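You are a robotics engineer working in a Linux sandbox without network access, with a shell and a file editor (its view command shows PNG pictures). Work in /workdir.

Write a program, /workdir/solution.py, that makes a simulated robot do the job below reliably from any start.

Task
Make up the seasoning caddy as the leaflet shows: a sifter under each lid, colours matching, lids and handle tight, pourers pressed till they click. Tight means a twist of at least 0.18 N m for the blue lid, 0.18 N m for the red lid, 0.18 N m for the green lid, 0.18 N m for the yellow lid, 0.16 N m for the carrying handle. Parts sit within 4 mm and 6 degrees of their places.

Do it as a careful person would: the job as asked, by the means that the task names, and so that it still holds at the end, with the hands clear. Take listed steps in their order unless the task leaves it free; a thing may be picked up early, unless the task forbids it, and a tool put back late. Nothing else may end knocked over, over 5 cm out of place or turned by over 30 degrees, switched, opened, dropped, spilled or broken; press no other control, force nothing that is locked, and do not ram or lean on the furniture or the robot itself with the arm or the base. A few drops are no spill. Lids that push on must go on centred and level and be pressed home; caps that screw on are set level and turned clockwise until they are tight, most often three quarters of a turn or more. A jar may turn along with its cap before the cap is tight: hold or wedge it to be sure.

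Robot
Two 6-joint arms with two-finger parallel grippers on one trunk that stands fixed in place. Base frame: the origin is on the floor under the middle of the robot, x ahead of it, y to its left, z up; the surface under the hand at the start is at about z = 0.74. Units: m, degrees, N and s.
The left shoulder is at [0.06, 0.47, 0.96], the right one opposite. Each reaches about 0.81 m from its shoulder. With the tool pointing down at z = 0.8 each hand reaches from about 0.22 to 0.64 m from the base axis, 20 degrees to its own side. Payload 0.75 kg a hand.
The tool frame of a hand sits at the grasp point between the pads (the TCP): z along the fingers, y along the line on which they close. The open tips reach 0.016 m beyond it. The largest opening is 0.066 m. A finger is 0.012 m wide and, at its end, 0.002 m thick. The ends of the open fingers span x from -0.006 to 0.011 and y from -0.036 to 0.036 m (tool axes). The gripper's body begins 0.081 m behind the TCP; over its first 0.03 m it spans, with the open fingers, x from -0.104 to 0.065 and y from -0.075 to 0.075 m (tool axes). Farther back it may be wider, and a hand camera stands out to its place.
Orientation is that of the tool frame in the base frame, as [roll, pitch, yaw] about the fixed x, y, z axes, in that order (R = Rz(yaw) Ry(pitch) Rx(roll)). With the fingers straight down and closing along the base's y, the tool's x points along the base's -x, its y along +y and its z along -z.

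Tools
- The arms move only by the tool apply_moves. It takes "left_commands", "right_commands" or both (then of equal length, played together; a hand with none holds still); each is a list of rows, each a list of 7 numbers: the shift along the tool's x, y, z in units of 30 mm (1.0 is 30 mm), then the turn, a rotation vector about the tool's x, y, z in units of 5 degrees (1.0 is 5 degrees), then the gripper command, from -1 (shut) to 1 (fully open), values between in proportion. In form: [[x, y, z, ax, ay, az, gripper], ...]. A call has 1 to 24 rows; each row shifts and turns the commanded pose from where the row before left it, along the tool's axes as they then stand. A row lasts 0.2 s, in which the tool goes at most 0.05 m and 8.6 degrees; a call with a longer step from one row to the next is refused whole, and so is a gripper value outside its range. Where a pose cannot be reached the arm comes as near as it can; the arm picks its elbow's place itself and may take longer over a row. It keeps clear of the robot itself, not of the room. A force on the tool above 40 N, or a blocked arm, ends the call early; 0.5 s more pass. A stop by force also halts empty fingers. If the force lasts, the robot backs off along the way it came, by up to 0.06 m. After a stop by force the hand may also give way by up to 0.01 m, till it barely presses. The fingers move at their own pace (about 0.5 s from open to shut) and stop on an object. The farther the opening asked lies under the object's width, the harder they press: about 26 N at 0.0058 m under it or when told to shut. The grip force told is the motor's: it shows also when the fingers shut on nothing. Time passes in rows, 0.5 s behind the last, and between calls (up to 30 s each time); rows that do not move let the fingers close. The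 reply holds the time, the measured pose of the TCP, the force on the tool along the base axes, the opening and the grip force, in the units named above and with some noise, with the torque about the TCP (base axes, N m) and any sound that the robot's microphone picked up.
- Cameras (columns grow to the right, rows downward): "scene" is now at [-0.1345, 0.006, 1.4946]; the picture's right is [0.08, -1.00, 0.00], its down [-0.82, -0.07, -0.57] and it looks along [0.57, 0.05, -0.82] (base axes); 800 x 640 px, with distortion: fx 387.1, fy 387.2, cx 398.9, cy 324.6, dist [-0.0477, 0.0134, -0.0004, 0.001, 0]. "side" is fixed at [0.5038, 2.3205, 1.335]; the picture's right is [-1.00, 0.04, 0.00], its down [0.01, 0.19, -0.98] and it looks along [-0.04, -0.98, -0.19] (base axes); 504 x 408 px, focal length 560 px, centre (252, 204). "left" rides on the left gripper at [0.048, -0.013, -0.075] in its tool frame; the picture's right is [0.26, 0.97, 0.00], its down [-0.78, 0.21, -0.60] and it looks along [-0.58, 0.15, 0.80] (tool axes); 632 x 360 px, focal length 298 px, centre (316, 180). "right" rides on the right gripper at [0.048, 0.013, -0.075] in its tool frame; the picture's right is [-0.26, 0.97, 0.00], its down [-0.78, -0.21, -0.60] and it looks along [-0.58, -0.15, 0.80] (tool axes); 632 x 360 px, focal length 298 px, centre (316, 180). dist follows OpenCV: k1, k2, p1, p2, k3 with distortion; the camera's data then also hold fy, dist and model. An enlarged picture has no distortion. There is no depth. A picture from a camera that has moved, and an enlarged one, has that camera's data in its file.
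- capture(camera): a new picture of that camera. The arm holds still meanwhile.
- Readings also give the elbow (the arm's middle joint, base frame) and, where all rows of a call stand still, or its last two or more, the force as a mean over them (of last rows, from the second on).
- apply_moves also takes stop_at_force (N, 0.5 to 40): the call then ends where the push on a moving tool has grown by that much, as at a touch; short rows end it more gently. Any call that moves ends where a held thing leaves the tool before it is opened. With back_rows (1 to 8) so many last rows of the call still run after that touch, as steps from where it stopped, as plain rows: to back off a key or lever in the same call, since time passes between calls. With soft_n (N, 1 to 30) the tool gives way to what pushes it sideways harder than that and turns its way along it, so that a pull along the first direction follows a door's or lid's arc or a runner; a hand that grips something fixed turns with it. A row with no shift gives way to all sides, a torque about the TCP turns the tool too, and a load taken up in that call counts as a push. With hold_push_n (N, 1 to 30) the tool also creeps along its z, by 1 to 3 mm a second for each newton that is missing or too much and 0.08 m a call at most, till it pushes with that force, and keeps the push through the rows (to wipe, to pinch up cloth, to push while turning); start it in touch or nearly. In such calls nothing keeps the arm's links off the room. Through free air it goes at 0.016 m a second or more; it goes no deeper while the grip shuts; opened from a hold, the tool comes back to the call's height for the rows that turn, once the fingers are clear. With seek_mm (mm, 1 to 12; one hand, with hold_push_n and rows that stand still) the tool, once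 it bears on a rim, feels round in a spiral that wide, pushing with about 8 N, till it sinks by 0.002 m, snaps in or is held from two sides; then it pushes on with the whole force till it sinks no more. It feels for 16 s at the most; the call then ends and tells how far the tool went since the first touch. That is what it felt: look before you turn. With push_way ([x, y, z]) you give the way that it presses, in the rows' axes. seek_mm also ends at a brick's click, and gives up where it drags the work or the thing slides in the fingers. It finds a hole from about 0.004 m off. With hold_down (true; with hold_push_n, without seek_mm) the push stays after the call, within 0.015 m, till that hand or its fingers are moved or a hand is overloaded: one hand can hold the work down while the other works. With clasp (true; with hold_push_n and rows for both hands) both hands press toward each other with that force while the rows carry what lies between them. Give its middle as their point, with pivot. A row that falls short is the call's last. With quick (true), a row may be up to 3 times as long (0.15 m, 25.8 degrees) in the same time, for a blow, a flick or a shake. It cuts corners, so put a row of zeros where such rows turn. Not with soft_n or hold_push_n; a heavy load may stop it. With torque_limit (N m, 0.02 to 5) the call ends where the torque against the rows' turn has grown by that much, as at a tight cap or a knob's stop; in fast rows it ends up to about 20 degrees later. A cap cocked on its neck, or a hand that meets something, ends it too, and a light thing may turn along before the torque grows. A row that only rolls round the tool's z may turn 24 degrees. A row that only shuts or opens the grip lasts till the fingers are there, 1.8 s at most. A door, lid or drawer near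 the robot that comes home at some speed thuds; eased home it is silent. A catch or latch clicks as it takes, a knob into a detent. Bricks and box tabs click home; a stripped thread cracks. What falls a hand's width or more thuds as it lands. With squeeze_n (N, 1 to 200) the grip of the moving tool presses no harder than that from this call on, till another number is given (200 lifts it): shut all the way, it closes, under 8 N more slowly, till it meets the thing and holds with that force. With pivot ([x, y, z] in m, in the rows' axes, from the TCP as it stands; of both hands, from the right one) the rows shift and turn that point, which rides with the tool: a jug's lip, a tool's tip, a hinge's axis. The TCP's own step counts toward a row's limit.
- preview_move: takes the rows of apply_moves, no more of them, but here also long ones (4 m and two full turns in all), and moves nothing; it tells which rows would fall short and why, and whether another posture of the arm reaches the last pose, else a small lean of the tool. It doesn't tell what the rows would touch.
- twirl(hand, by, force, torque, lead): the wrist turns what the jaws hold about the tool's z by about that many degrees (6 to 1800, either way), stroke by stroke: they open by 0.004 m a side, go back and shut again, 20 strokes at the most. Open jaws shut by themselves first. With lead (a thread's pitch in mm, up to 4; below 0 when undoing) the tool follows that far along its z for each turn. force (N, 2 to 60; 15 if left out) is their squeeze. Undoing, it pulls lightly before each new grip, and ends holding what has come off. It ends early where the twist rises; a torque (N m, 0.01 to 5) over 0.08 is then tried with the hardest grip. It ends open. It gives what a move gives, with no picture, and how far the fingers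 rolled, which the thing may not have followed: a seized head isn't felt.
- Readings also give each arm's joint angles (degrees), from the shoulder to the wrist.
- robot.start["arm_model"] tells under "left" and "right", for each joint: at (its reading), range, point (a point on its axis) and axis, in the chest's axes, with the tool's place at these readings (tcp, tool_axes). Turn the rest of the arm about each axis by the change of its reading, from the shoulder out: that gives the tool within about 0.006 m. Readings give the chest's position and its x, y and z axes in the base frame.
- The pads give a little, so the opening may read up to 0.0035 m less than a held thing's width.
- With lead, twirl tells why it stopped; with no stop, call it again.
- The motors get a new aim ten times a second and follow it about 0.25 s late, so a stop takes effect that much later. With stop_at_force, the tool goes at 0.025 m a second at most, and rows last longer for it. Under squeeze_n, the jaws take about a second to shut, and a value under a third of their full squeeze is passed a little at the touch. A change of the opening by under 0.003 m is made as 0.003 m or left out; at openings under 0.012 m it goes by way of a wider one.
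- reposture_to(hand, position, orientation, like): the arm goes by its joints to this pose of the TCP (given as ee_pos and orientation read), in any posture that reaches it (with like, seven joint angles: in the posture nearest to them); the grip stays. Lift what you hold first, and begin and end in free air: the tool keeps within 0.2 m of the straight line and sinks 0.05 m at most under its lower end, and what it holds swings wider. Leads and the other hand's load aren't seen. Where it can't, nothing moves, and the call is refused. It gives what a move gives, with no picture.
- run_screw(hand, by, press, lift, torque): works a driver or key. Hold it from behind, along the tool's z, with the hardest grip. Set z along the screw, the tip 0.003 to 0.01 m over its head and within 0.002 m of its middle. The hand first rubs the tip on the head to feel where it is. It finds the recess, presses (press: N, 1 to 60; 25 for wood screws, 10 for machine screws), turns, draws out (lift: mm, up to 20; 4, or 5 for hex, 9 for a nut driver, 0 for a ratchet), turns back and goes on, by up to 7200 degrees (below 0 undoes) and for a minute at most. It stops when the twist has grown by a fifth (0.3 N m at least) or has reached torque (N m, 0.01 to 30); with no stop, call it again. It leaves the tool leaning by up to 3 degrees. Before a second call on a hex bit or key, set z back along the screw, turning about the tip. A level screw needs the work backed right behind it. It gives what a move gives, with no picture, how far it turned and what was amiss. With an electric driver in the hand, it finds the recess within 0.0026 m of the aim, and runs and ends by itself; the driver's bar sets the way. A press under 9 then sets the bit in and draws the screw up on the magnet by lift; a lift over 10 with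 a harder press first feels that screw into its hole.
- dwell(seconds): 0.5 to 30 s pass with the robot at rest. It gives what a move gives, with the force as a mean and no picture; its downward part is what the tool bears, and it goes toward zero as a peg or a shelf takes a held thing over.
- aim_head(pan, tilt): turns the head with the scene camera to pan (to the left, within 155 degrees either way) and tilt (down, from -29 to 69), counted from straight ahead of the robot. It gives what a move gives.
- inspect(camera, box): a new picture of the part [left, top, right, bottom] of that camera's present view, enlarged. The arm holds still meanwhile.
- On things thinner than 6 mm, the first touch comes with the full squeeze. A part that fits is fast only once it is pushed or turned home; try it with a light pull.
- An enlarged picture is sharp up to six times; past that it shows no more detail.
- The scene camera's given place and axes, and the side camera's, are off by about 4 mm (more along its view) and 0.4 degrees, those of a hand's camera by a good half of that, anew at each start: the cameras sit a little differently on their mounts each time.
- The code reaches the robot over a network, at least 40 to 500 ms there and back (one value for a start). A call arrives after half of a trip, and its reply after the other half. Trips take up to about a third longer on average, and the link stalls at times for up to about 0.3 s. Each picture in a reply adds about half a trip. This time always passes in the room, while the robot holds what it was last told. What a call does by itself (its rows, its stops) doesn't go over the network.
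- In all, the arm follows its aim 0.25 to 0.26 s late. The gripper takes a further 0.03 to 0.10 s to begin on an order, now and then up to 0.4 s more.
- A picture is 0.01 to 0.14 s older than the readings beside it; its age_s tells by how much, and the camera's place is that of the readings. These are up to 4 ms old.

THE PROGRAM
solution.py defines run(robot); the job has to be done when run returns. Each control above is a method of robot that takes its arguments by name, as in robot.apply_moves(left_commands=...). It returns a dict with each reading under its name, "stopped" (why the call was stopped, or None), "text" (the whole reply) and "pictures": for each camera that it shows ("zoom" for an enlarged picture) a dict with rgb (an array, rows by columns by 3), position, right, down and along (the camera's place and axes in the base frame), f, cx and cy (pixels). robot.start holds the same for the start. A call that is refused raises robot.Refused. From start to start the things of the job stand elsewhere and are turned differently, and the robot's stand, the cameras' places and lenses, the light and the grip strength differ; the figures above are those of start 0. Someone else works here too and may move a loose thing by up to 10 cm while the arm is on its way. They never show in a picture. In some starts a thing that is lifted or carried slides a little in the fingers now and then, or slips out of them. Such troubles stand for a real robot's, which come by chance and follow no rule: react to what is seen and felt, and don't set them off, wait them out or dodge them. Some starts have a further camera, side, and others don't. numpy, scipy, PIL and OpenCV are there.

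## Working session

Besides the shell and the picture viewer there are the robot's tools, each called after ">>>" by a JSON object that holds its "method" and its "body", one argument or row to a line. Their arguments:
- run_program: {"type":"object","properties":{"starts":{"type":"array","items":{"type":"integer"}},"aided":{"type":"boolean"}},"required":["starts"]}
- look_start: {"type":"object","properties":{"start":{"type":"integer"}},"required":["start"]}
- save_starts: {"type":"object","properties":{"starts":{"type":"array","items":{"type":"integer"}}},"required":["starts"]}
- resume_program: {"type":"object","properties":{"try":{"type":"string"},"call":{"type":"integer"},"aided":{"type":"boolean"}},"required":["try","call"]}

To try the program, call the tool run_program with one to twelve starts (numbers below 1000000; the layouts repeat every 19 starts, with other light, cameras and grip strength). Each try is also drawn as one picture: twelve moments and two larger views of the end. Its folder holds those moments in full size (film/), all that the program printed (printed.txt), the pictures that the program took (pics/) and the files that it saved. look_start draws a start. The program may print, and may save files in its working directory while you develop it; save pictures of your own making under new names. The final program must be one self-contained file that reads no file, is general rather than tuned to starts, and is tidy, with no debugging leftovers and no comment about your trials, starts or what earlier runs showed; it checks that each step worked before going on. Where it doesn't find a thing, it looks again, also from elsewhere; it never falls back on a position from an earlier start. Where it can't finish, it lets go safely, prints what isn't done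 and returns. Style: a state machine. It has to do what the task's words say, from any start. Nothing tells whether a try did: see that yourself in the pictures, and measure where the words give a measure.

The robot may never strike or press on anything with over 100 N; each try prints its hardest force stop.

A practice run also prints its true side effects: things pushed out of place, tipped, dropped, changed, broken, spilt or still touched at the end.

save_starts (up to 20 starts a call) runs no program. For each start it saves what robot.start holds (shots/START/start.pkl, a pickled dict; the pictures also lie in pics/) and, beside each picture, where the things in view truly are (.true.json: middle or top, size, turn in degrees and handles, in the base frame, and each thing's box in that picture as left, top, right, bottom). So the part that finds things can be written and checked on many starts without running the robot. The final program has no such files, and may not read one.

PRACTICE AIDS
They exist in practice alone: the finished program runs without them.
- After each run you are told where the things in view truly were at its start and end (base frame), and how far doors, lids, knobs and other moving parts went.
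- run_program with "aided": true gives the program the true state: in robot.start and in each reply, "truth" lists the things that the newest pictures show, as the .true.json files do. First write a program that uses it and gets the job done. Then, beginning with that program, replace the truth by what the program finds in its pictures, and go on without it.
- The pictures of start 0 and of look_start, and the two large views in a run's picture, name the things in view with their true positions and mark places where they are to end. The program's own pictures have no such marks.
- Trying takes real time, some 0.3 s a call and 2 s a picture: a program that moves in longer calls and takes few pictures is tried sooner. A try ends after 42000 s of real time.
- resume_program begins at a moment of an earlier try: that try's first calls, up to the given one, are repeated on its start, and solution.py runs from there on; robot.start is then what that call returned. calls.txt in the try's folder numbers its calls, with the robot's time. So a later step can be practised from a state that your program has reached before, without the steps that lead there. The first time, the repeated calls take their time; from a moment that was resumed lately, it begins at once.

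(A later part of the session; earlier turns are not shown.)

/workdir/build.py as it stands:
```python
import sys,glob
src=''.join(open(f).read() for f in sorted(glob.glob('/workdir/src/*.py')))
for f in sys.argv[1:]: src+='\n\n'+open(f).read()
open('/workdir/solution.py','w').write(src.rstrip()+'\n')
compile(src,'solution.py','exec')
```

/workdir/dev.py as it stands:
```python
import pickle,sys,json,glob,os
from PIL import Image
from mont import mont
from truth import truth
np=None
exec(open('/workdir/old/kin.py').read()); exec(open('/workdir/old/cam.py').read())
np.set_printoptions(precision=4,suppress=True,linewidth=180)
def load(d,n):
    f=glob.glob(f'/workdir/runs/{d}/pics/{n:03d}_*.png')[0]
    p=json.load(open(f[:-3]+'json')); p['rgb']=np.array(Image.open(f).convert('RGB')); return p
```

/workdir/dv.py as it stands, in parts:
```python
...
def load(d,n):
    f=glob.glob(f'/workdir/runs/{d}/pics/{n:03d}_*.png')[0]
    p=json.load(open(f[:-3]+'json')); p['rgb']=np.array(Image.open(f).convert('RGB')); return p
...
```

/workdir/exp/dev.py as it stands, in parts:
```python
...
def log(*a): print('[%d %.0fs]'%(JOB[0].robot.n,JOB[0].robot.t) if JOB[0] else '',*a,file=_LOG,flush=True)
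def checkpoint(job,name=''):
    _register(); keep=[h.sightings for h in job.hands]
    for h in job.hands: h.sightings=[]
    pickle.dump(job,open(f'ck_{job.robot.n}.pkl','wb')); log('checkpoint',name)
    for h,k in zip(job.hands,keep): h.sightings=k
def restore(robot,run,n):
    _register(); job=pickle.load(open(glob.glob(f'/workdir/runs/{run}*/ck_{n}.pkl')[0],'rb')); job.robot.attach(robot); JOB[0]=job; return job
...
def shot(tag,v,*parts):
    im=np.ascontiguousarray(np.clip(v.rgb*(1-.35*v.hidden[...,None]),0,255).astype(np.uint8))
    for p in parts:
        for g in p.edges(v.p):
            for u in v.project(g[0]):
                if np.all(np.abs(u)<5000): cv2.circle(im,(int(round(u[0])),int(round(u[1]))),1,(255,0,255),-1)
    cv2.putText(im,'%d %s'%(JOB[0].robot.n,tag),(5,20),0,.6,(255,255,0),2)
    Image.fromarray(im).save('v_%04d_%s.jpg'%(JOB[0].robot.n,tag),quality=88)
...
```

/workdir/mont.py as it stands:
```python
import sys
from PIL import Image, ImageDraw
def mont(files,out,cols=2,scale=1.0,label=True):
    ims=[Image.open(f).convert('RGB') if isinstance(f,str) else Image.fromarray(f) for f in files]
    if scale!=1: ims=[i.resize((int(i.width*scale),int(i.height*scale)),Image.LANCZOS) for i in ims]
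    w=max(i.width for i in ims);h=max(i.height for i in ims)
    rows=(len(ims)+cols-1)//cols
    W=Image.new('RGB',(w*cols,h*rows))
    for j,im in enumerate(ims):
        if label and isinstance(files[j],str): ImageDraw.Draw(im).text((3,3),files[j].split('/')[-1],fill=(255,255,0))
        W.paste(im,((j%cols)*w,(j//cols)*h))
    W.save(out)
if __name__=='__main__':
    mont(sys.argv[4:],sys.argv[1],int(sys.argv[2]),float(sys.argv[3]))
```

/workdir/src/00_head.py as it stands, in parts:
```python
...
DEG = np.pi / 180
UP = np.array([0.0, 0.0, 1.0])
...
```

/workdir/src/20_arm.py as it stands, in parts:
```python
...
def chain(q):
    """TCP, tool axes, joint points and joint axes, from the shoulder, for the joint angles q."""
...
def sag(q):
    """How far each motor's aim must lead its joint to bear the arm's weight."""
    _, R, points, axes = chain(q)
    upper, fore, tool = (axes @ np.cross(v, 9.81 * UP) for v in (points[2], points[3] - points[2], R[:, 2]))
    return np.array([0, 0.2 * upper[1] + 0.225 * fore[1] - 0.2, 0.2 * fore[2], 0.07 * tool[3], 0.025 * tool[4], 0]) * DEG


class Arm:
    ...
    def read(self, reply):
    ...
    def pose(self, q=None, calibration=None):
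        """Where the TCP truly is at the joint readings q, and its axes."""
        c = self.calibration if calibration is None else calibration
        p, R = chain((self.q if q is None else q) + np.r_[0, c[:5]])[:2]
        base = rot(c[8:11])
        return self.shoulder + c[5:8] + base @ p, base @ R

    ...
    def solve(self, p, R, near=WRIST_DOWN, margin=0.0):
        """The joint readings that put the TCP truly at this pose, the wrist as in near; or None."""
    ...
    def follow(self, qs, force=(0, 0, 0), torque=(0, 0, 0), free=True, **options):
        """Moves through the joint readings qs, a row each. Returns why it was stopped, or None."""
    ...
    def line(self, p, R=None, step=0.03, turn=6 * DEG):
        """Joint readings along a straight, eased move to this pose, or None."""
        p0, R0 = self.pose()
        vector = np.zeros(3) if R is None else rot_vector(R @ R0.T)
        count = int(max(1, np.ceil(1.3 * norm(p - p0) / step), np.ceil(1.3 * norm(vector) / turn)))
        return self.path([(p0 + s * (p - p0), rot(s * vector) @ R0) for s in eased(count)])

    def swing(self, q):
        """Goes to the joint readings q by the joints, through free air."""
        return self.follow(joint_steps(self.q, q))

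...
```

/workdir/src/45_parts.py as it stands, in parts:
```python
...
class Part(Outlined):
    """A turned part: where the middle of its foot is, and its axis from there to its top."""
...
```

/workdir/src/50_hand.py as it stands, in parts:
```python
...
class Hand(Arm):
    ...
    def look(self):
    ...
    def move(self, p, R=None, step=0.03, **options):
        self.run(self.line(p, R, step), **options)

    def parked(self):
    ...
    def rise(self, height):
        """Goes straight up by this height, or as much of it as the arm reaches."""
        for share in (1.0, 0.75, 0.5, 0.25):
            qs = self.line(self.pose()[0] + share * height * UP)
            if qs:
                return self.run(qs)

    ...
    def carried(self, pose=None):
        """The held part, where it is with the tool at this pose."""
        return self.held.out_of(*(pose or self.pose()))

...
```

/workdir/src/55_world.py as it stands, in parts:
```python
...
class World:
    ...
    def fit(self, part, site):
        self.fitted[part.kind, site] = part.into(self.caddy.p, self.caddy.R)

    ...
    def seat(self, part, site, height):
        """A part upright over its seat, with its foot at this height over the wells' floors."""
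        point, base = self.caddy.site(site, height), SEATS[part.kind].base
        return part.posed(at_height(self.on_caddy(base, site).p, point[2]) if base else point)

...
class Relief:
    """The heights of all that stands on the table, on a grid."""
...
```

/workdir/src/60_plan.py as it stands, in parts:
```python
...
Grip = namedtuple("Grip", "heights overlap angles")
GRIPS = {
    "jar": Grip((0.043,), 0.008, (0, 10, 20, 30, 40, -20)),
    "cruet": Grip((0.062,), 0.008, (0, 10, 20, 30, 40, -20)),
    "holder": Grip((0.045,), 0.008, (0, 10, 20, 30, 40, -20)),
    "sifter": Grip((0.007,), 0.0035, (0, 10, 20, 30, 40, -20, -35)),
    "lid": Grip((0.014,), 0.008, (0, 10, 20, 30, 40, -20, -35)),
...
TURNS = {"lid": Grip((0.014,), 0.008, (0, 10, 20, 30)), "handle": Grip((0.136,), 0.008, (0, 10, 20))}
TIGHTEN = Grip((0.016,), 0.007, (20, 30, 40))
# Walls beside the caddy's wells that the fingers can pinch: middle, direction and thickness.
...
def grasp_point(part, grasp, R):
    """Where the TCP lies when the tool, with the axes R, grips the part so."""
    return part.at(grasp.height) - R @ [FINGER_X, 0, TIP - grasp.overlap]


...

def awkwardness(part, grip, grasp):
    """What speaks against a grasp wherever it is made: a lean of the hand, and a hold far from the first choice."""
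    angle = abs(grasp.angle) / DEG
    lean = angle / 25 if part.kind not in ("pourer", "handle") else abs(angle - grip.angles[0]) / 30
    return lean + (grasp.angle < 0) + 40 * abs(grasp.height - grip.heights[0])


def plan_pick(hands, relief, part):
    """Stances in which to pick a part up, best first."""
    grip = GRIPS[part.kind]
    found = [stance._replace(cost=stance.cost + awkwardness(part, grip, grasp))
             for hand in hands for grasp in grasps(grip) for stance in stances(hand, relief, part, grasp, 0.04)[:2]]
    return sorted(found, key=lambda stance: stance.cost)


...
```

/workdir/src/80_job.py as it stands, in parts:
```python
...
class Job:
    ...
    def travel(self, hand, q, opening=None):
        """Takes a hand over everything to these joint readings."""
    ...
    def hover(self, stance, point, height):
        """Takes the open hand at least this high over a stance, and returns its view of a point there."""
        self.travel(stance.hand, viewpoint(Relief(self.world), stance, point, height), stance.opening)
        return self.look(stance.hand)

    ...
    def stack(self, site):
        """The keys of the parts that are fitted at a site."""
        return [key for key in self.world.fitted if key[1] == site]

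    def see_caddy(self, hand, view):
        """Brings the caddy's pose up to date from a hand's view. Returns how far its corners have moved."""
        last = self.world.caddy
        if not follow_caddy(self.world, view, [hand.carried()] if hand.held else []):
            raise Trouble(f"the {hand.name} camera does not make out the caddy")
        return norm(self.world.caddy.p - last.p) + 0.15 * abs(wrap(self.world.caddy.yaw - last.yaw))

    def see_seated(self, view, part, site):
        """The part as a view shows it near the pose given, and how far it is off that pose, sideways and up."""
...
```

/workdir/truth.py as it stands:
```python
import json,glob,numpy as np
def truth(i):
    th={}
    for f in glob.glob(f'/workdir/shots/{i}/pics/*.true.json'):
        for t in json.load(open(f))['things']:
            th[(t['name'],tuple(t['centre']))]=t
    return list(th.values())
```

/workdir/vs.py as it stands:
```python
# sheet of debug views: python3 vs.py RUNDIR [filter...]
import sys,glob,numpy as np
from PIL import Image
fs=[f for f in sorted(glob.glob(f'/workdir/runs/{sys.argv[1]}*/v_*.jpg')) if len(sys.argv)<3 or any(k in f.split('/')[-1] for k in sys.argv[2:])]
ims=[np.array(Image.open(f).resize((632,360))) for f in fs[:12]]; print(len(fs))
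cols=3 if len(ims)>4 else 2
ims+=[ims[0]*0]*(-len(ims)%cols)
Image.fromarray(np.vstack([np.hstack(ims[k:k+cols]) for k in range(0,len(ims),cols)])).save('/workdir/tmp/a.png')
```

View /workdir/tmp/a.png

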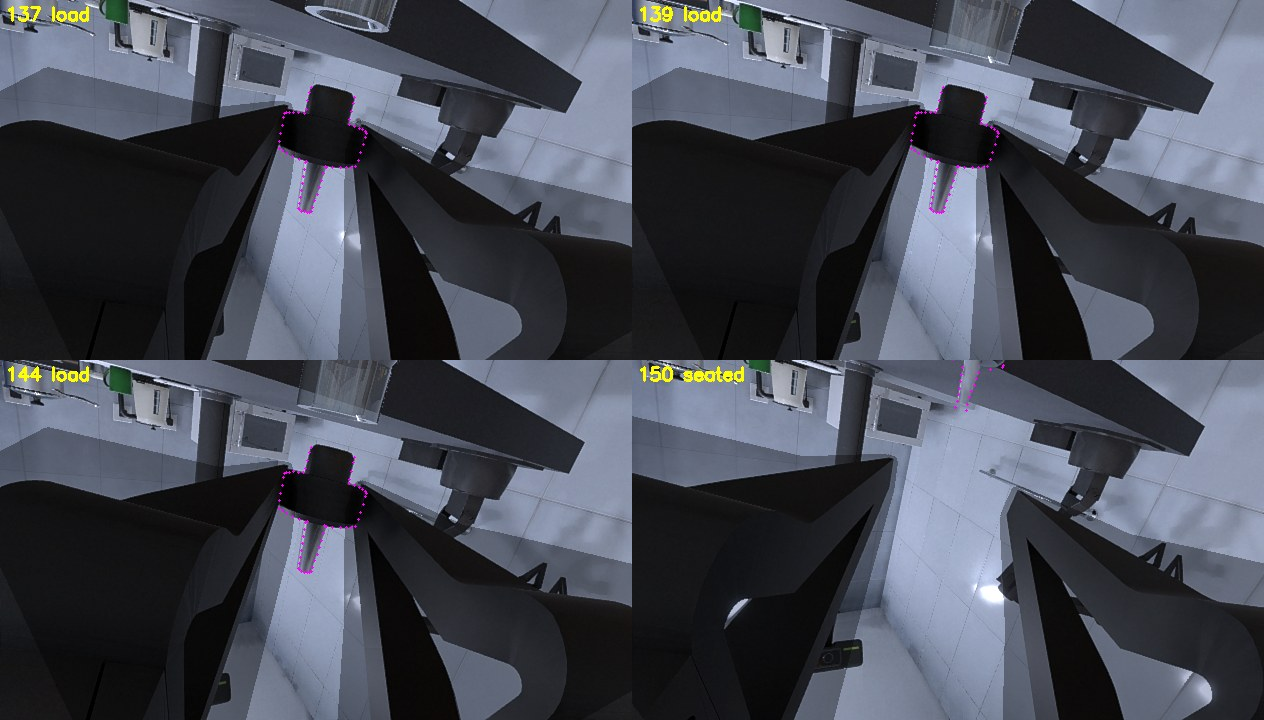

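```bash
cd /workdir && cat > fl.py <<'EOF'
from dv import *
def follows(pat):
    out=[]
    for p in sorted(glob.glob(f'/workdir/runs/{pat}*/follow.pkl')):
        with open(p,'rb') as f:
            while True:
                try: out.append(dict(pickle.load(f),run=p.split('/')[-2]))
                except EOFError: break
    return out
if __name__=='__main__':
    np.set_printoptions(precision=2,suppress=True,linewidth=220,formatter={'float':lambda v:'%5.2f'%v})
    for r in follows(sys.argv[1]):
        if not r['free']: continue
        t=r['qs'][-1]; d=(t-(r['qs'][-2] if len(r['qs'])>1 else r['q0']))/DEG
        print(r['n'],len(r['qs']),'tot',np.clip((t-r['q0'])/DEG,-9,9)[:5],'err',((r['q']-t)/DEG)[:5],'lead',((r['aim']-r['q']-sag(r['q']))/DEG)[:5],'q',(r['q']/DEG).round().astype(int)[1:5],r['held'] or '')
    print(r['play'].T/DEG)
EOF
python3 fl.py 030_start7
```

```text
86 22 tot [-9.00  9.00 -9.00  0.44 -8.26] err [-0.06  0.13 -0.38  0.22  0.03] lead [ 0.02  0.56 -0.05 -0.20 -0.19] q [53 47  1 79] 
88 2 tot [-0.18  3.52 -6.66 -0.16  3.45] err [ 0.17 -0.18  0.34 -0.08 -0.24] lead [-0.18  0.82 -0.65 -0.32  0.48] q [56 41  0 82] 
89 1 tot [-0.17  1.40  1.52  0.08 -2.84] err [ 0.17 -0.41  0.25 -0.08 -0.19] lead [-0.18  1.10  0.21 -0.12  0.08] q [57 43  0 79] 
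90 3 tot [-0.18  1.81  0.87  0.08 -2.34] err [ 0.16 -0.28  0.73 -0.08 -0.67] lead [-0.18  1.09 -0.34 -0.11  0.62] q [59 45  0 76] 
92 2 tot [ 0.01 -2.64 -2.59  0.00  5.23] err [ 0.01  0.76 -0.45 -0.10  0.31] lead [ 0.23 -1.22 -0.15 -0.10  0.17] q [57 41  0 82] holder
93 8 tot [-9.00 -8.27  9.00  0.22 -7.93] err [ 0.09  0.31  0.17 -0.02 -0.25] lead [-0.10 -0.94  0.18 -0.01  0.26] q [49 57  0 74] holder
95 1 tot [-0.00  0.65 -0.05 -0.27 -1.00] err [ 0.00 -0.01 -0.13  0.16 -0.11] lead [ 0.19  0.71  0.03 -0.52  0.20] q [50 57  0 73] holder
97 1 tot [ 0.01  0.34  0.11 -0.09 -0.45] err [-0.03  0.27 -0.22  0.10  0.25] lead [ 0.22  0.43  0.52 -0.29 -0.13] q [50 57  0 73] holder
100 2 tot [ 0.02 -3.22 -2.16  0.02  5.38] err [-0.00  0.43 -0.34  0.09  0.21] lead [ 0.20 -1.22 -0.15 -0.28  0.19] q [49 55  0 76] 
101 1 tot [ 0.06 -3.18  4.04  0.35 -1.58] err [ 0.05  0.25 -0.24  0.06 -0.15] lead [ 0.39 -1.18  0.66 -0.08  0.15] q [46 59  1 74] 
104 24 tot [ 9.00 -9.00  9.00 -0.51  9.00] err [ 0.03 -1.02  0.34 -0.39  0.02] lead [ 0.42  0.01  0.16  0.01  0.36] q [-22 113   0  88] 
107 18 tot [-9.00  9.00 -9.00 -0.25 -9.00] err [-0.01  0.04 -0.30 -0.23  0.54] lead [-0.06  0.54 -0.08  0.02 -0.50] q [32 78 -1 60] 
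109 2 tot [-0.32  5.63 -9.00  0.35  3.81] err [ 0.18 -0.09  0.10  0.05  0.14] lead [-0.24  0.66 -0.39  0.09  0.11] q [37 69  0 64] 
110 3 tot [-0.19  3.59  3.24 -0.13 -6.97] err [-0.01 -0.19 -0.10  0.03 -0.10] lead [-0.12  0.78  0.55 -0.18 -0.04] q [41 72 -1 57] 
111 3 tot [ 0.01  1.94  0.98 -0.07 -2.53] err [ 0.00 -0.32  0.26 -0.02 -0.09] lead [ 0.13  0.96  0.22  0.01 -0.02] q [42 73 -1 54] 
113 2 tot [ 0.01 -3.33 -2.07  0.07  5.40] err [ 0.01  0.51 -0.07 -0.07  0.44] lead [ 0.12 -1.22 -0.29  0.06 -0.19] q [39 71 -1 60] cruet
114 12 tot [-9.00  9.00 -9.00  0.33  9.00] err [-0.08 -0.14  0.55  0.05 -0.36] lead [-0.04  0.75 -0.88  0.08  0.47] q [51 49  0 69] cruet
116 1 tot [ 0.03  2.16 -2.49 -0.02  1.25] err [-0.04  0.34 -0.44  0.06  0.48] lead [ 0.20  0.31 -0.05 -0.10 -0.26] q [53 46  0 71] cruet
118 1 tot [ 0.10  0.37 -0.02 -0.19 -0.45] err [-0.03  0.26 -0.22  0.02  0.35] lead [ 0.44  0.30  0.24 -0.19 -0.59] q [54 46  0 71] cruet
121 3 tot [ 0.03 -2.97 -7.38  0.04  9.00] err [-0.00 -0.04 -0.09  0.07 -0.01] lead [ 0.16 -0.95 -0.27 -0.11  0.09] q [52 40  0 78] 
122 4 tot [ 0.10 -9.00  9.00 -0.20 -8.52] err [-0.09  0.30 -0.60  0.20  0.20] lead [ 0.51 -1.27  1.03 -0.38 -0.43] q [43 57  0 70] 
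125 24 tot [ 9.00 -9.00  9.00  0.10  9.00] err [-0.09 -1.13  0.37  0.09 -0.35] lead [ 0.50  0.05  0.23  0.00  0.39] q [-22 113   0  87] 
128 19 tot [-9.00  9.00 -9.00 -9.00 -9.00] err [-0.15 -0.20  0.23 -0.00 -0.32] lead [ 0.10  0.74 -0.52 -0.21  0.12] q [ 30 102 -10  68] 
130 1 tot [ 0.22  0.76 -1.29  0.48  1.07] err [ 0.04 -0.16  0.26 -0.16 -0.28] lead [ 0.47  0.77 -0.62  0.22  0.51] q [ 31 101 -10  69] 
131 1 tot [-0.05  2.57 -0.05 -0.03 -2.29] err [ 0.06 -0.03 -0.01  0.04  0.20] lead [-0.07  0.69 -0.03 -0.07 -0.22] q [ 34 100 -10  67] 
132 3 tot [-0.07  2.70 -0.01 -0.28 -2.80] err [ 0.09  0.22  0.01  0.18  0.23] lead [-0.09  0.44 -0.05 -0.35 -0.32] q [ 36 100 -10  64] 
134 2 tot [ 0.02 -5.23 -0.16  0.44  5.31] err [ 0.04 -0.21 -0.12  0.04  0.18] lead [ 0.20 -0.67 -0.31  0.07  0.02] q [ 31 100 -10  69] pourer
136 37 tot [ 3.60  9.00 -9.00 -9.00  9.00] err [ 0.16 -0.32  0.02 -0.07 -0.41] lead [ 0.33  0.98 -0.40  0.16  0.22] q [ 47  78 -58 104] pourer
138 1 tot [-0.16  0.95  0.30  0.62 -0.82] err [ 0.15 -0.05 -0.18 -0.19 -0.03] lead [-0.22  0.80  0.58  0.29 -0.16] q [ 48  78 -58 103] pourer
140 1 tot [-0.16  0.63 -0.03  0.26 -0.15] err [ 0.09  0.33 -0.12 -0.22  0.12] lead [-0.16  0.44  0.18  0.39 -0.30] q [ 49  78 -58 103] pourer
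143 1 tot [-0.08  0.53  0.54  0.02 -0.55] err [ 0.07 -0.11 -0.35 -0.02  0.03] lead [-0.14  0.78  0.82  0.05 -0.21] q [ 48  78 -58 104] pourer
145 1 tot [-0.10  0.67  0.09  0.06 -0.23] err [ 0.07 -0.21  0.08 -0.05 -0.11] lead [-0.14  0.91  0.51  0.08 -0.08] q [ 48  78 -58 103] pourer
148 3 tot [ 0.02 -5.94  0.42 -1.16  2.86] err [-0.00 -0.23  0.46  0.02 -0.28] lead [ 0.18 -0.49  0.10 -0.13  0.46] q [ 44  79 -59 105] 
149 3 tot [ 4.85  5.90 -9.00  1.19  8.02] err [ 0.14 -0.14  0.04 -0.11  0.18] lead [ 0.28  0.95 -0.41  0.27  0.09] q [ 50  67 -58 113] 
[[ 0.17  0.09  0.02  0.02  0.10 -0.11]
 [ 0.25  0.73  0.40  0.14  0.18  0.32]]
```

```bash
cd /workdir && python3 - <<'EOF'
s=open('src/20_arm.py').read()
s=s.replace('''    def swing(self, q):''','''    def sparing_waist(self, q, point):
        """Joint readings that put a point of the tool where q does, but spare the waist a step too fine for it."""
        step = q[0] - self.q[0]
        if abs(step) > 0.4 * DEG:
            return q
        _, _, points, axes = chain(q)
        J = np.vstack([np.cross(axes, point - self.shoulder - points).T, 0.05 * axes.T])
        return q + step * np.r_[-1, np.linalg.lstsq(J[:, 1:], J[:, 0], rcond=None)[0]]

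    def swing(self, q):''')
open('src/20_arm.py','w').write(s)
s=open('src/50_hand.py').read()
s=s.replace('''        self.run(self.line(p, R, step), **options)
''','''        qs = self.line(p, R, step)
        self.run(qs and [self.sparing_waist(q, self.working_point(q)) for q in qs], **options)

    def working_point(self, q):
        return self.carried(self.pose(q)).p if self.held else self.pose(q)[0]
''')
open('src/50_hand.py','w').write(s)
s=open('src/60_plan.py').read()
s=s.replace("TIGHTEN = Grip(","PRESS = Grip((0.022,), 0.0, (0, 10, 20, 30))\nTIGHTEN = Grip(")
s=s.replace('''def plan_pick(hands, relief, part):
    """Stances in which to pick a part up, best first."""
    grip = GRIPS[part.kind]
''','''def plan_pick(hands, relief, part, grip=None):
    """Stances in which to take hold of a part, best first."""
    grip = grip or GRIPS[part.kind]
''')
s=s.replace('''    lean = angle / 25 if part.kind not in ("pourer", "handle") else abs(angle - grip.angles[0]) / 30
    return lean + (grasp.angle < 0)''','''    return abs(angle - grip.angles[0]) / 25 + (grasp.angle < 0)''').replace("def awkwardness(part, grip, grasp):","def awkwardness(grip, grasp):").replace("awkwardness(part, grip, grasp)","awkwardness(grip, grasp)")
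open('src/60_plan.py','w').write(s)
EOF
cat > exp/e22.py <<'EOF'
def run(robot):
    job=restore(robot,'030_start7',150); w=job.world
    part=w.seat(Part('pourer','black'),'black',.0965); w.fit(part,'black')
    st=plan_pick(job.hands,Relief(w,job.stack('black')),part,PRESS)[0]; h=st.hand; log(h.name,st.grasp,st.cost)
    v=job.hover(st._replace(opening=.03),part.mark,.04); job.see_caddy(h,v)
    part=job.see_seated(v,part,'black'); w.fit(part,'black')
    p=grasp_point(part,st.grasp,st.R)
    job.travel(h,h.solve(p+.04*UP,st.R,st.q),.014)
    h.move(p+.02*UP,st.R); h.move(p+.004*UP,st.R,step=.008); shot('above',h.look(),part)
    q=h.solve(p,st.R,st.q)
    for F in (0,5,9,13,17,21,25,28,31):
        r=h.follow([q],force=(0,0,-F),free=False); log(F,(h.pose()[0]-p)*1e3,h.force,h.width,r)
        if r: break
    shot('pressed',h.look(),part)
    h.move(p+.01*UP,st.R,free=False); h.rise(.03); v=job.hover(st._replace(opening=.03),part.mark,.04); part=job.see_seated(v,part,'black'); log(part.p[2]-.752)
    checkpoint(job,'end')
EOF
python3 build.py exp/dev.py exp/e22.py
```

```text
(no output)
```

>>> {"method": "resume_program", "body": {
  "try": "030_start7",
  "call": 150
}}

```text
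start 7: the program ran to its end; ended at 286 s after 21 calls; force stops 0; side effects: none; picture: runs/031_start7/film.png
truly, at the start (base frame, m): bamboo caddy middle [0.496, 0.026, 0.761], turned 75.0 degrees; salt jar middle [0.535, 0.276, 0.779], turned -168.0 degrees; sifter middle [0.343, -0.161, 0.745], turned -121.0 degrees; chilli jar middle [0.448, 0.425, 0.779], turned -90.0 degrees; sifter middle [0.422, -0.295, 0.749], turned 136.0 degrees; pepper jar middle [0.457, 0.335, 0.779], turned 171.0 degrees; sifter middle [0.645, -0.308, 0.749], turned -98.0 degrees; cumin jar middle [0.538, 0.425, 0.779], turned -90.0 degrees; sifter middle [0.481, -0.249, 0.749], turned -89.0 degrees; soy cruet middle [0.628, 0.34, 0.796], turned -90.0 degrees; vinegar cruet middle [0.608, 0.418, 0.796], turned -142.0 degrees; toothpick holder middle [0.604, 0.274, 0.774], turned -71.0 degrees; blue lid middle [0.538, -0.215, 0.755], turned -90.0 degrees; red lid middle [0.623, -0.385, 0.755], turned -90.0 degrees; green lid middle [0.525, -0.401, 0.755], turned 106.0 degrees; yellow lid middle [0.56, -0.284, 0.755], turned 12.0 degrees
truly, at the end (base frame, m): bamboo caddy middle [0.43, 0.077, 0.761], turned -4.0 degrees; salt jar middle [0.535, 0.276, 0.779], turned -168.0 degrees; sifter middle [0.343, -0.161, 0.745], turned -121.0 degrees; chilli jar middle [0.448, 0.425, 0.779], turned -90.0 degrees; sifter middle [0.422, -0.295, 0.749], turned 136.0 degrees; pepper jar middle [0.457, 0.335, 0.779], turned 171.0 degrees; sifter middle [0.645, -0.308, 0.749], turned -98.0 degrees; cumin jar middle [0.538, 0.425, 0.779], turned -90.0 degrees; sifter middle [0.481, -0.249, 0.749], turned -89.0 degrees; soy cruet middle [0.324, 0.122, 0.804],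 turned -120.0 degrees; vinegar cruet middle [0.542, 0.107, 0.804], turned -171.0 degrees; toothpick holder middle [0.484, 0.113, 0.782], turned -90.0 degrees; blue lid middle [0.538, -0.215, 0.755], turned -90.0 degrees; red lid middle [0.623, -0.385, 0.755], turned -90.0 degrees; green lid middle [0.525, -0.401, 0.755], turned 106.0 degrees; yellow lid middle [0.56, -0.284, 0.755], turned 12.0 degrees
```

```bash
cd /workdir && cat runs/031_start7/dev.log | cut -c1-200; python3 vs.py 031_start7
```

```text
[150 262s] left Grasp(height=0.022, overlap=0.0, angle=0.0) 0.0029616643377173655
[153 271s]   seated black pourer [-1.43  0.6  -0.06] [ 0.09 -0.17] plain 0.76
[155 273s]     move left err [ 0.29 -0.48  0.38] F [ 1.1 -0.7  3.3] 
[156 274s]     move left err [ 0.86 -1.16 -0.5 ] F [ 1.3 -1.4  4. ] 
[158 275s] 0 [ 0.88 -1.23 -0.9 ] [ 0.5 -1.4  3. ] 0.0135 None
[159 276s] 5 [ 0.37 -0.24 -1.29] [ 3.8 -8.5  4.4] 0.0135 None
[160 277s] 9 [-0.23  0.92 -1.21] [-0.9  0.3  7.5] 0.0135 None
[161 278s] 13 [-0.24  0.45 -1.18] [-3.   3.  11.1] 0.0135 None
[162 279s] 17 [ 0.39 -0.25 -1.51] [ 5.2 -6.4 20.6] 0.0135 None
[163 280s] TEXT ['heard: snap']
[163 280s] 21 [-0.42  0.45 -2.38] [ 2.1 -4.5 21.9] 0.0135 None
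[164 281s] 25 [-0.12  0.25 -2.39] [ 0.  -0.7 28.5] 0.0135 None
[165 282s] 28 [-0.01 -0.04 -2.48] [ 3.9 -3.7 32.8] 0.0135 None
[166 282s] 31 [-0.01  0.05 -2.58] [ 1.1 -2.2 37.5] 0.0135 None
[168 284s]     move left err [ 0.55 -0.51 -0.39] F [-0.1 -0.3 -5.1] 
[171 286s]   seated black pourer [-0.6   0.65 -0.71] [ 0.44 -0.61] plain 0.76
[171 286s] 0.09572647614327434
[171 286s] checkpoint end
4
```

View /workdir/tmp/a.png

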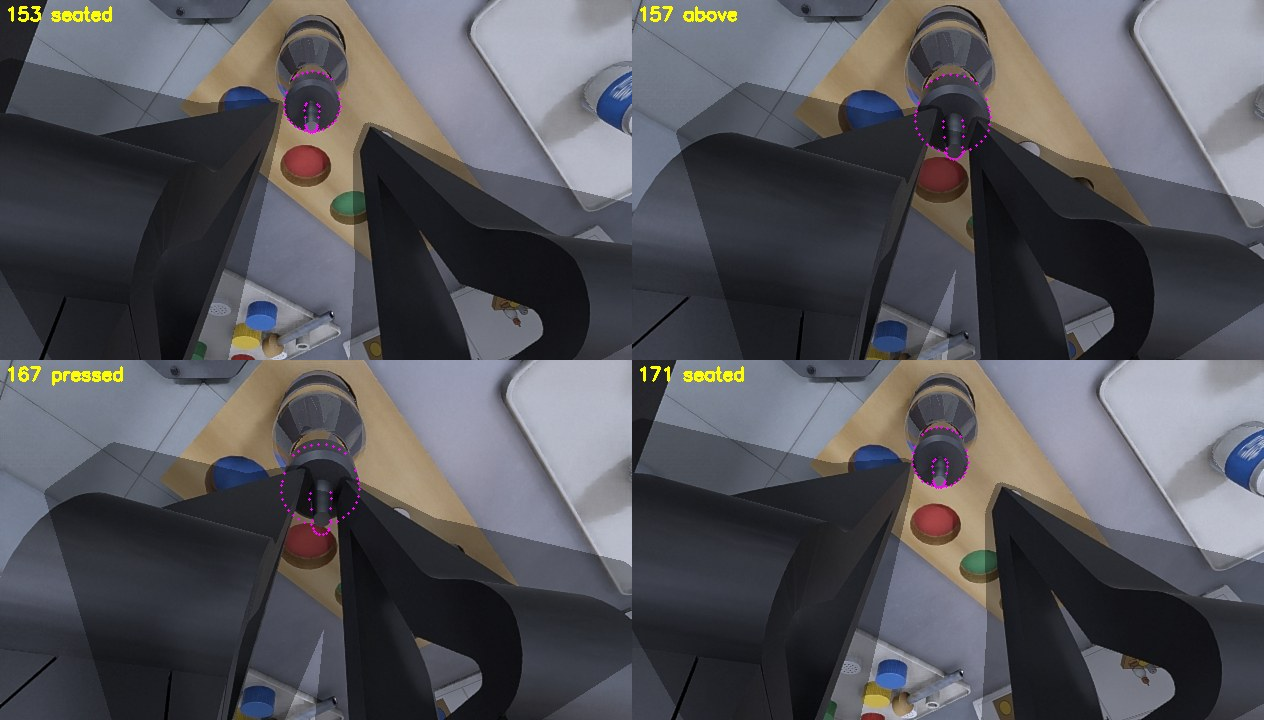

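```bash
cd /workdir && wc -l src/* && cat src/00_head.py src/10_geom.py src/20_arm.py
```

```text
   24 src/00_head.py
   88 src/10_geom.py
  242 src/20_arm.py
  225 src/30_view.py
  138 src/40_caddy.py
  216 src/45_parts.py
  223 src/50_hand.py
  111 src/55_world.py
  327 src/60_plan.py
  130 src/70_eye.py
  253 src/80_job.py
 1977 total
"""Makes up the seasoning caddy in the order of its leaflet.

Lengths are in metres and angles in radians unless a name says otherwise.
"""
import copy
import functools
import itertools
from collections import Counter, namedtuple

import cv2
import numpy as np
from scipy.sparse import csgraph, csr_matrix
from scipy.spatial import cKDTree
from scipy.spatial.transform import Rotation

DEG = np.pi / 180
UP = np.array([0.0, 0.0, 1.0])
TABLE = 0.74


class Trouble(Exception):
    """A step did not work out; the message says what was seen or felt."""


# ---------------------------------------------------------------- geometry

def rot_x(a):
    c, s = np.cos(a), np.sin(a)
    return np.array([[1.0, 0, 0], [0, c, -s], [0, s, c]])


def rot_y(a):
    c, s = np.cos(a), np.sin(a)
    return np.array([[c, 0, s], [0, 1.0, 0], [-s, 0, c]])


def rot_z(a):
    c, s = np.cos(a), np.sin(a)
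    return np.array([[c, -s, 0], [s, c, 0], [0, 0, 1.0]])


def rot(vector):
    return cv2.Rodrigues(np.asarray(vector, float))[0]


def rot_vector(R):
    return Rotation.from_matrix(R).as_rotvec()


def norm(v):
    return np.linalg.norm(v, axis=-1)


def unit(v):
    v = np.asarray(v, float)
    return v / np.maximum(norm(v), 1e-12)[..., None]


def wrap(a):
    return (a + np.pi) % (2 * np.pi) - np.pi


def bearing(v):
    return np.arctan2(v[1], v[0])


def heading(a):
    """Level unit vectors at the bearings a."""
    a = np.asarray(a, float)
    return np.stack([np.cos(a), np.sin(a), 0 * a], -1)


def at_height(p, z):
    return np.array([p[0], p[1], z])


def between(a, b):
    """The smallest rotation that turns direction a into direction b."""
    axis = np.cross(a, b)
    return rot(unit(axis) * np.arctan2(norm(axis), np.dot(a, b)))


def angle_between(a, b):
    return np.arctan2(norm(np.cross(a, b)), np.dot(a, b))


def hand_axes(yaw, tilt=0.0):
    """Fingers down and leaning by tilt toward the bearing yaw, the hand's camera on the other side."""
    return rot_z(yaw) @ rot_y(np.pi - tilt)


def gauss_newton(residual, x, steps=3, scale=None):
    """Least squares; with scale, its first residuals are weighted down beyond that size.

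    residual(x) returns (measured residuals, prior residuals). Returns x and its information matrix.
    """
    x = np.array(x, float)
    for _ in range(steps):
        data, prior = residual(x)
        r = np.concatenate([data, prior])
        J = np.stack([(np.concatenate(residual(x + 1e-6 * e)) - r) / 1e-6 for e in np.eye(len(x))], 1)
        step = np.zeros(len(x))
        for _ in range(4 if scale else 1):
            w = np.ones(len(r))
            if scale:
                w[:len(data)] = 1 / (1 + ((r + J @ step)[:len(data)] / scale) ** 2)
            info = J.T @ (J * w[:, None]) + 1e-9 * np.eye(len(x))
            step = -np.linalg.solve(info, J.T @ (w * r))
        x += step
    return x, info


# ---------------------------------------------------------------- arms

UPPER_ARM = np.array([0.05955, 0.0, 0.3])
FOREARM = 0.3
TOOL = 0.1996
OPEN = 0.066
# The readings hold only while the elbow stays well bent.
JOINT_LOW = np.array([-170, -100, 35, -150, -100, -171]) * DEG
JOINT_HIGH = np.array([170, 69, 165, 150, 121, 171]) * DEG
LEAST_BEND = 10 * DEG
WRIST_DOWN, WRIST_UP = np.array([[0, 0, 0, 0, 1.0, 0], [0, 0, 0, 0, -1.0, 0]])
STIFFNESS = np.array([70.0, 146.0, 140.0, 25.0, 35.0, 18.0])
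FRICTION_PLAY = np.array([0.22, 0.70, 0.42, 0.12, 0.18, 0.35]) * DEG
STILL = np.array([0.04, 0.05, 0.08, 0.1, 0.1, 0.2]) * DEG
# Calibration: five joint offsets, shift and turn of the base, shift and turn of the camera.
CALIBRATION_SPREAD = np.concatenate([np.array([1, 1, 5, 4, 4]) * DEG, [0.01] * 3, np.array([0.5, 0.5, 2]) * DEG,
                                     [0.003] * 3, [0.3 * DEG] * 3])


def chain(q):
    """TCP, tool axes, joint points and joint axes, from the shoulder, for the joint angles q."""
    waist = rot_z(q[0])
    upper = waist @ rot_y(q[1])
    fore = upper @ rot_y(q[2])
    elbow = upper @ UPPER_ARM
    wrist = elbow + FOREARM * fore[:, 2]
    rolled = fore @ rot_z(q[3])
    R = rolled @ rot_y(q[4]) @ rot_z(q[5])
    points = np.array([0 * elbow, 0 * elbow, elbow, wrist, wrist, wrist])
    axes = np.array([UP, waist[:, 1], waist[:, 1], fore[:, 2], rolled[:, 1], R[:, 2]])
    return wrist + TOOL * R[:, 2], R, points, axes


def inverse(p, R, near):
    """Joint angles for a pose from the shoulder, with the wrist bent and rolled as in near; None if out of reach."""
    wrist = p - TOOL * R[:, 2]
    upper, bend = norm(UPPER_ARM), np.arctan2(UPPER_ARM[0], UPPER_ARM[2])
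    c = (wrist @ wrist - upper ** 2 - FOREARM ** 2) / (2 * upper * FOREARM)
    if abs(c) > 1:
        return None
    e = np.arccos(c)
    waist = bearing(wrist)
    shoulder = (np.arctan2(norm(wrist[:2]), wrist[2]) - bend
                - np.arctan2(FOREARM * np.sin(e), upper + FOREARM * np.cos(e)))
    M = (rot_z(waist) @ rot_y(shoulder + e + bend)).T @ R
    way = 1.0 if near[4] > 0 else -1.0
    return np.array([waist, shoulder, e + bend, np.arctan2(way * M[1, 2], way * M[0, 2]),
                     way * np.arccos(np.clip(M[2, 2], -1, 1)),
                     near[5] + wrap(np.arctan2(way * M[2, 1], -way * M[2, 0]) - near[5])])


def wrench_torques(q, force, torque=(0, 0, 0)):
    """The joint torques with which the tool exerts this force and torque at the TCP."""
    p, _, points, axes = chain(q)
    return np.cross(axes, p - points) @ np.asarray(force, float) + axes @ np.asarray(torque, float)


def sag(q):
    """How far each motor's aim must lead its joint to bear the arm's weight."""
    _, R, points, axes = chain(q)
    upper, fore, tool = (axes @ np.cross(v, 9.81 * UP) for v in (points[2], points[3] - points[2], R[:, 2]))
    return np.array([0, 0.2 * upper[1] + 0.225 * fore[1] - 0.2, 0.2 * fore[2], 0.07 * tool[3], 0.025 * tool[4], 0]) * DEG


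class Arm:
    """One arm: its calibrated kinematics, and moves that make up for its soft, rubbing joints."""

    def __init__(self, robot, name):
        self.robot, self.name = robot, name
        self.side = 1.0 if name == "right" else -1.0
        model = robot.start["arm_model"][name]
        self.shoulder = np.array(robot.start["chest position"]) + model["point"][1]
        self.calibration = np.zeros(len(CALIBRATION_SPREAD))
        self.lens = np.array([0.0477, 0.0126 * self.side, -0.0752])
        along = unit([-0.5769, -0.1528 * self.side, 0.8024])
        right = unit(np.cross(along, -UP))
        self.lens_axes = np.stack([right, np.cross(along, right), along], 1) * [-1, -1, 1]
        self.opening = OPEN
        self.play = np.stack([0 * FRICTION_PLAY, FRICTION_PLAY], 1)
        self.play_spread = np.tile(np.eye(2) * (0.12 * DEG) ** 2, (6, 1, 1))
        self.read(robot.start)
        self.aim, self.aim_known = self.q + sag(self.q), False

    # -- kinematics

    def read(self, reply):
        get = lambda key: np.array(reply[f"{self.name}_{key}"], float)
        angles = get("joint angles")[[0, 1, 3, 4, 5, 6]] * DEG * [self.side, 1, 1, self.side, 1, self.side]
        # The TCP's reading is finer than the rounded joint readings, so it sharpens them.
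        p, _, points, axes = chain(angles)
        J = np.cross(axes, p - points).T
        self.q = angles + J.T @ np.linalg.solve(J @ J.T + 0.01 * np.eye(3), get("ee_pos") - self.shoulder - p)
        self.width, self.grip_force = float(get("grip_width")), float(get("grip_force"))
        self.force, self.torque = get("force"), get("ft_torque")
        self.reply = reply

    def pose(self, q=None, calibration=None):
        """Where the TCP truly is at the joint readings q, and its axes."""
        c = self.calibration if calibration is None else calibration
        p, R = chain((self.q if q is None else q) + np.r_[0, c[:5]])[:2]
        base = rot(c[8:11])
        return self.shoulder + c[5:8] + base @ p, base @ R

    def mount(self, calibration=None):
        """The camera's place and axes in the tool frame."""
        c = self.calibration if calibration is None else calibration
        return self.lens + c[11:14], self.lens_axes @ rot(c[14:17])

    def camera(self, q=None, calibration=None):
        p, R = self.pose(q, calibration)
        lens, axes = self.mount(calibration)
        return p + R @ lens, R @ axes

    def solve(self, p, R, near=WRIST_DOWN, margin=0.0):
        """The joint readings that put the TCP truly at this pose, the wrist as in near; or None."""
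        c = self.calibration
        base = rot(c[8:11])
        q = inverse(base.T @ (p - self.shoulder - c[5:8]), base.T @ R, near + np.r_[0, c[:5]])
        if q is None:
            return None
        q -= np.r_[0, c[:5]]
        within = np.all(q > JOINT_LOW + margin) and np.all(q < JOINT_HIGH - margin)
        return q if within and abs(q[4]) > LEAST_BEND + margin else None

    def path(self, poses, start=None):
        """Joint readings along a list of poses, or None if one is out of reach."""
        qs = [self.q if start is None else start]
        for p, R in poses:
            qs.append(self.solve(p, R, qs[-1]))
            if qs[-1] is None:
                return None
        return qs[1:]

    # -- moves

    def lead(self, q, force=(0, 0, 0), torque=(0, 0, 0)):
        """How far the aims lead the joints, friction apart, when the tool exerts this force and torque."""
        return sag(q) + wrench_torques(q, force, torque) / STIFFNESS

    def send(self, aims, openings=None, **options):
        """Runs the motors' aims through these joint angles, a row each."""
        rows, ends = [], []
        last = self.aim
        for k, aim in enumerate(aims):
            (p0, R0), (p1, R1) = chain(last)[:2], chain(aim)[:2]
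            turn = max(norm(rot_vector(R0.T @ R1)), np.abs(aim - last).max() / 2)
            parts = int(max(1, np.ceil(norm(p1 - p0) / 0.045), np.ceil(turn / (8 * DEG))))
            if openings is not None:
                self.opening = openings[k]
            for q in np.linspace(last, aim, parts + 1)[1:]:
                p1, R1 = chain(q)[:2]
                rows.append([*(R0.T @ (p1 - p0) / 0.03), *(rot_vector(R0.T @ R1) / (5 * DEG)),
                             np.clip(2 * self.opening / OPEN - 1, -1, 1)])
                ends.append(q)
                p0, R0 = p1, R1
            last = aim
        for k in range(0, len(rows), 24):
            commands = {f"{self.name}_commands": np.array(rows[k:k + 24]).tolist()}
            reply = self.robot.apply_moves(**commands, **options)
            self.read(reply)
            self.aim = ends[k:k + 24][-1]
            if reply["stopped"]:
                self.find_aim()
                return reply["stopped"]
        return None

    def find_aim(self):
        """Works out the motors' aims from the force reading, after a call was cut short."""
        _, _, points, axes = chain(self.q)
        torques = np.r_[np.cross(axes[:3], points[3] - points[:3]) @ self.force, axes[3:] @ self.torque]
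        self.aim, self.aim_known = self.q + sag(self.q) - torques / STIFFNESS, False

    def follow(self, qs, force=(0, 0, 0), torque=(0, 0, 0), free=True, **options):
        """Moves through the joint readings qs, a row each. Returns why it was stopped, or None."""
        aims, first, last = [], self.q, self.q
            ahead = qs[min(k + 1, len(qs) - 1)] - last
            moving = np.abs(ahead) > STILL
            way = np.sign(ahead) * moving if k == 0 else np.where(moving, np.sign(ahead), way)
            aims.append(q + self.lead(q, force, torque) + self.play[:, 0] + way * self.play[:, 1])
            last = np.where(moving, q, last)
        stopped = self.send(aims, **options)
        if free and not stopped:
            self.learn_play(way * (way * (self.q - first) > 0.12 * DEG))
        return stopped

    def learn_play(self, way):
        """Learns from the joints that have just slid how far their aims must lead: a bias, and friction."""
        self.play_spread[:, 0, 0] += (0.05 * DEG) ** 2
        for j in np.nonzero(way)[0]:
            h, spread = np.array([1.0, way[j]]), self.play_spread[j]
            surprise = (self.aim - self.q - self.lead(self.q))[j] - h @ self.play[j]
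            gain = spread @ h / (h @ spread @ h + (0.15 * DEG) ** 2)
            self.play[j] += gain * np.clip(surprise, -0.5 * DEG, 0.5 * DEG)
            self.play_spread[j] = spread - np.outer(gain, h @ spread)

    def line(self, p, R=None, step=0.03, turn=6 * DEG):
        """Joint readings along a straight, eased move to this pose, or None."""
        p0, R0 = self.pose()
        vector = np.zeros(3) if R is None else rot_vector(R @ R0.T)
        count = int(max(1, np.ceil(1.3 * norm(p - p0) / step), np.ceil(1.3 * norm(vector) / turn)))
        return self.path([(p0 + s * (p - p0), rot(s * vector) @ R0) for s in eased(count)])

    def sparing_waist(self, q, point):
        """Joint readings that put a point of the tool where q does, but spare the waist a step too fine for it."""
        step = q[0] - self.q[0]
        if abs(step) > 0.4 * DEG:
            return q
        _, _, points, axes = chain(q)
        J = np.vstack([np.cross(axes, point - self.shoulder - points).T, 0.05 * axes.T])
        return q + step * np.r_[-1, np.linalg.lstsq(J[:, 1:], J[:, 0], rcond=None)[0]]

    def swing(self, q):
        """Goes to the joint readings q by the joints, through free air."""
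        return self.follow(joint_steps(self.q, q))

    def restart(self, q):
        """Goes to q by an absolute order, after which the motors' aims are known exactly."""
        aim = q + self.lead(q)
        p, R = chain(aim)[:2]
        like = np.insert(aim * [self.side, 1, 1, self.side, 1, self.side], 2, 0) / DEG
        self.read(self.robot.reposture_to(
            hand=self.name, position=(p + self.shoulder).tolist(), like=like.tolist(),
            orientation=Rotation.from_matrix(R).as_euler("xyz", degrees=True).tolist()))
        self.aim, self.aim_known = aim, True

    def grip(self, opening, **options):
        return self.send([self.aim], [opening], **options)


def eased(count):
    """Shares of a move after each of its rows, slower at both ends."""
    s = np.linspace(0, 1, count + 1)[1:]
    return s - 0.6 * np.sin(2 * np.pi * s) / (2 * np.pi) if count > 2 else s




def joint_steps(a, b):
    """Joint readings along an eased move from a to b, a row each."""
    rows = max(norm(chain(b)[0] - chain(a)[0]) / 0.027, np.abs(b - a).max() / (5 * DEG))
    return [a + s * (b - a) for s in eased(int(np.ceil(rows)))]
```

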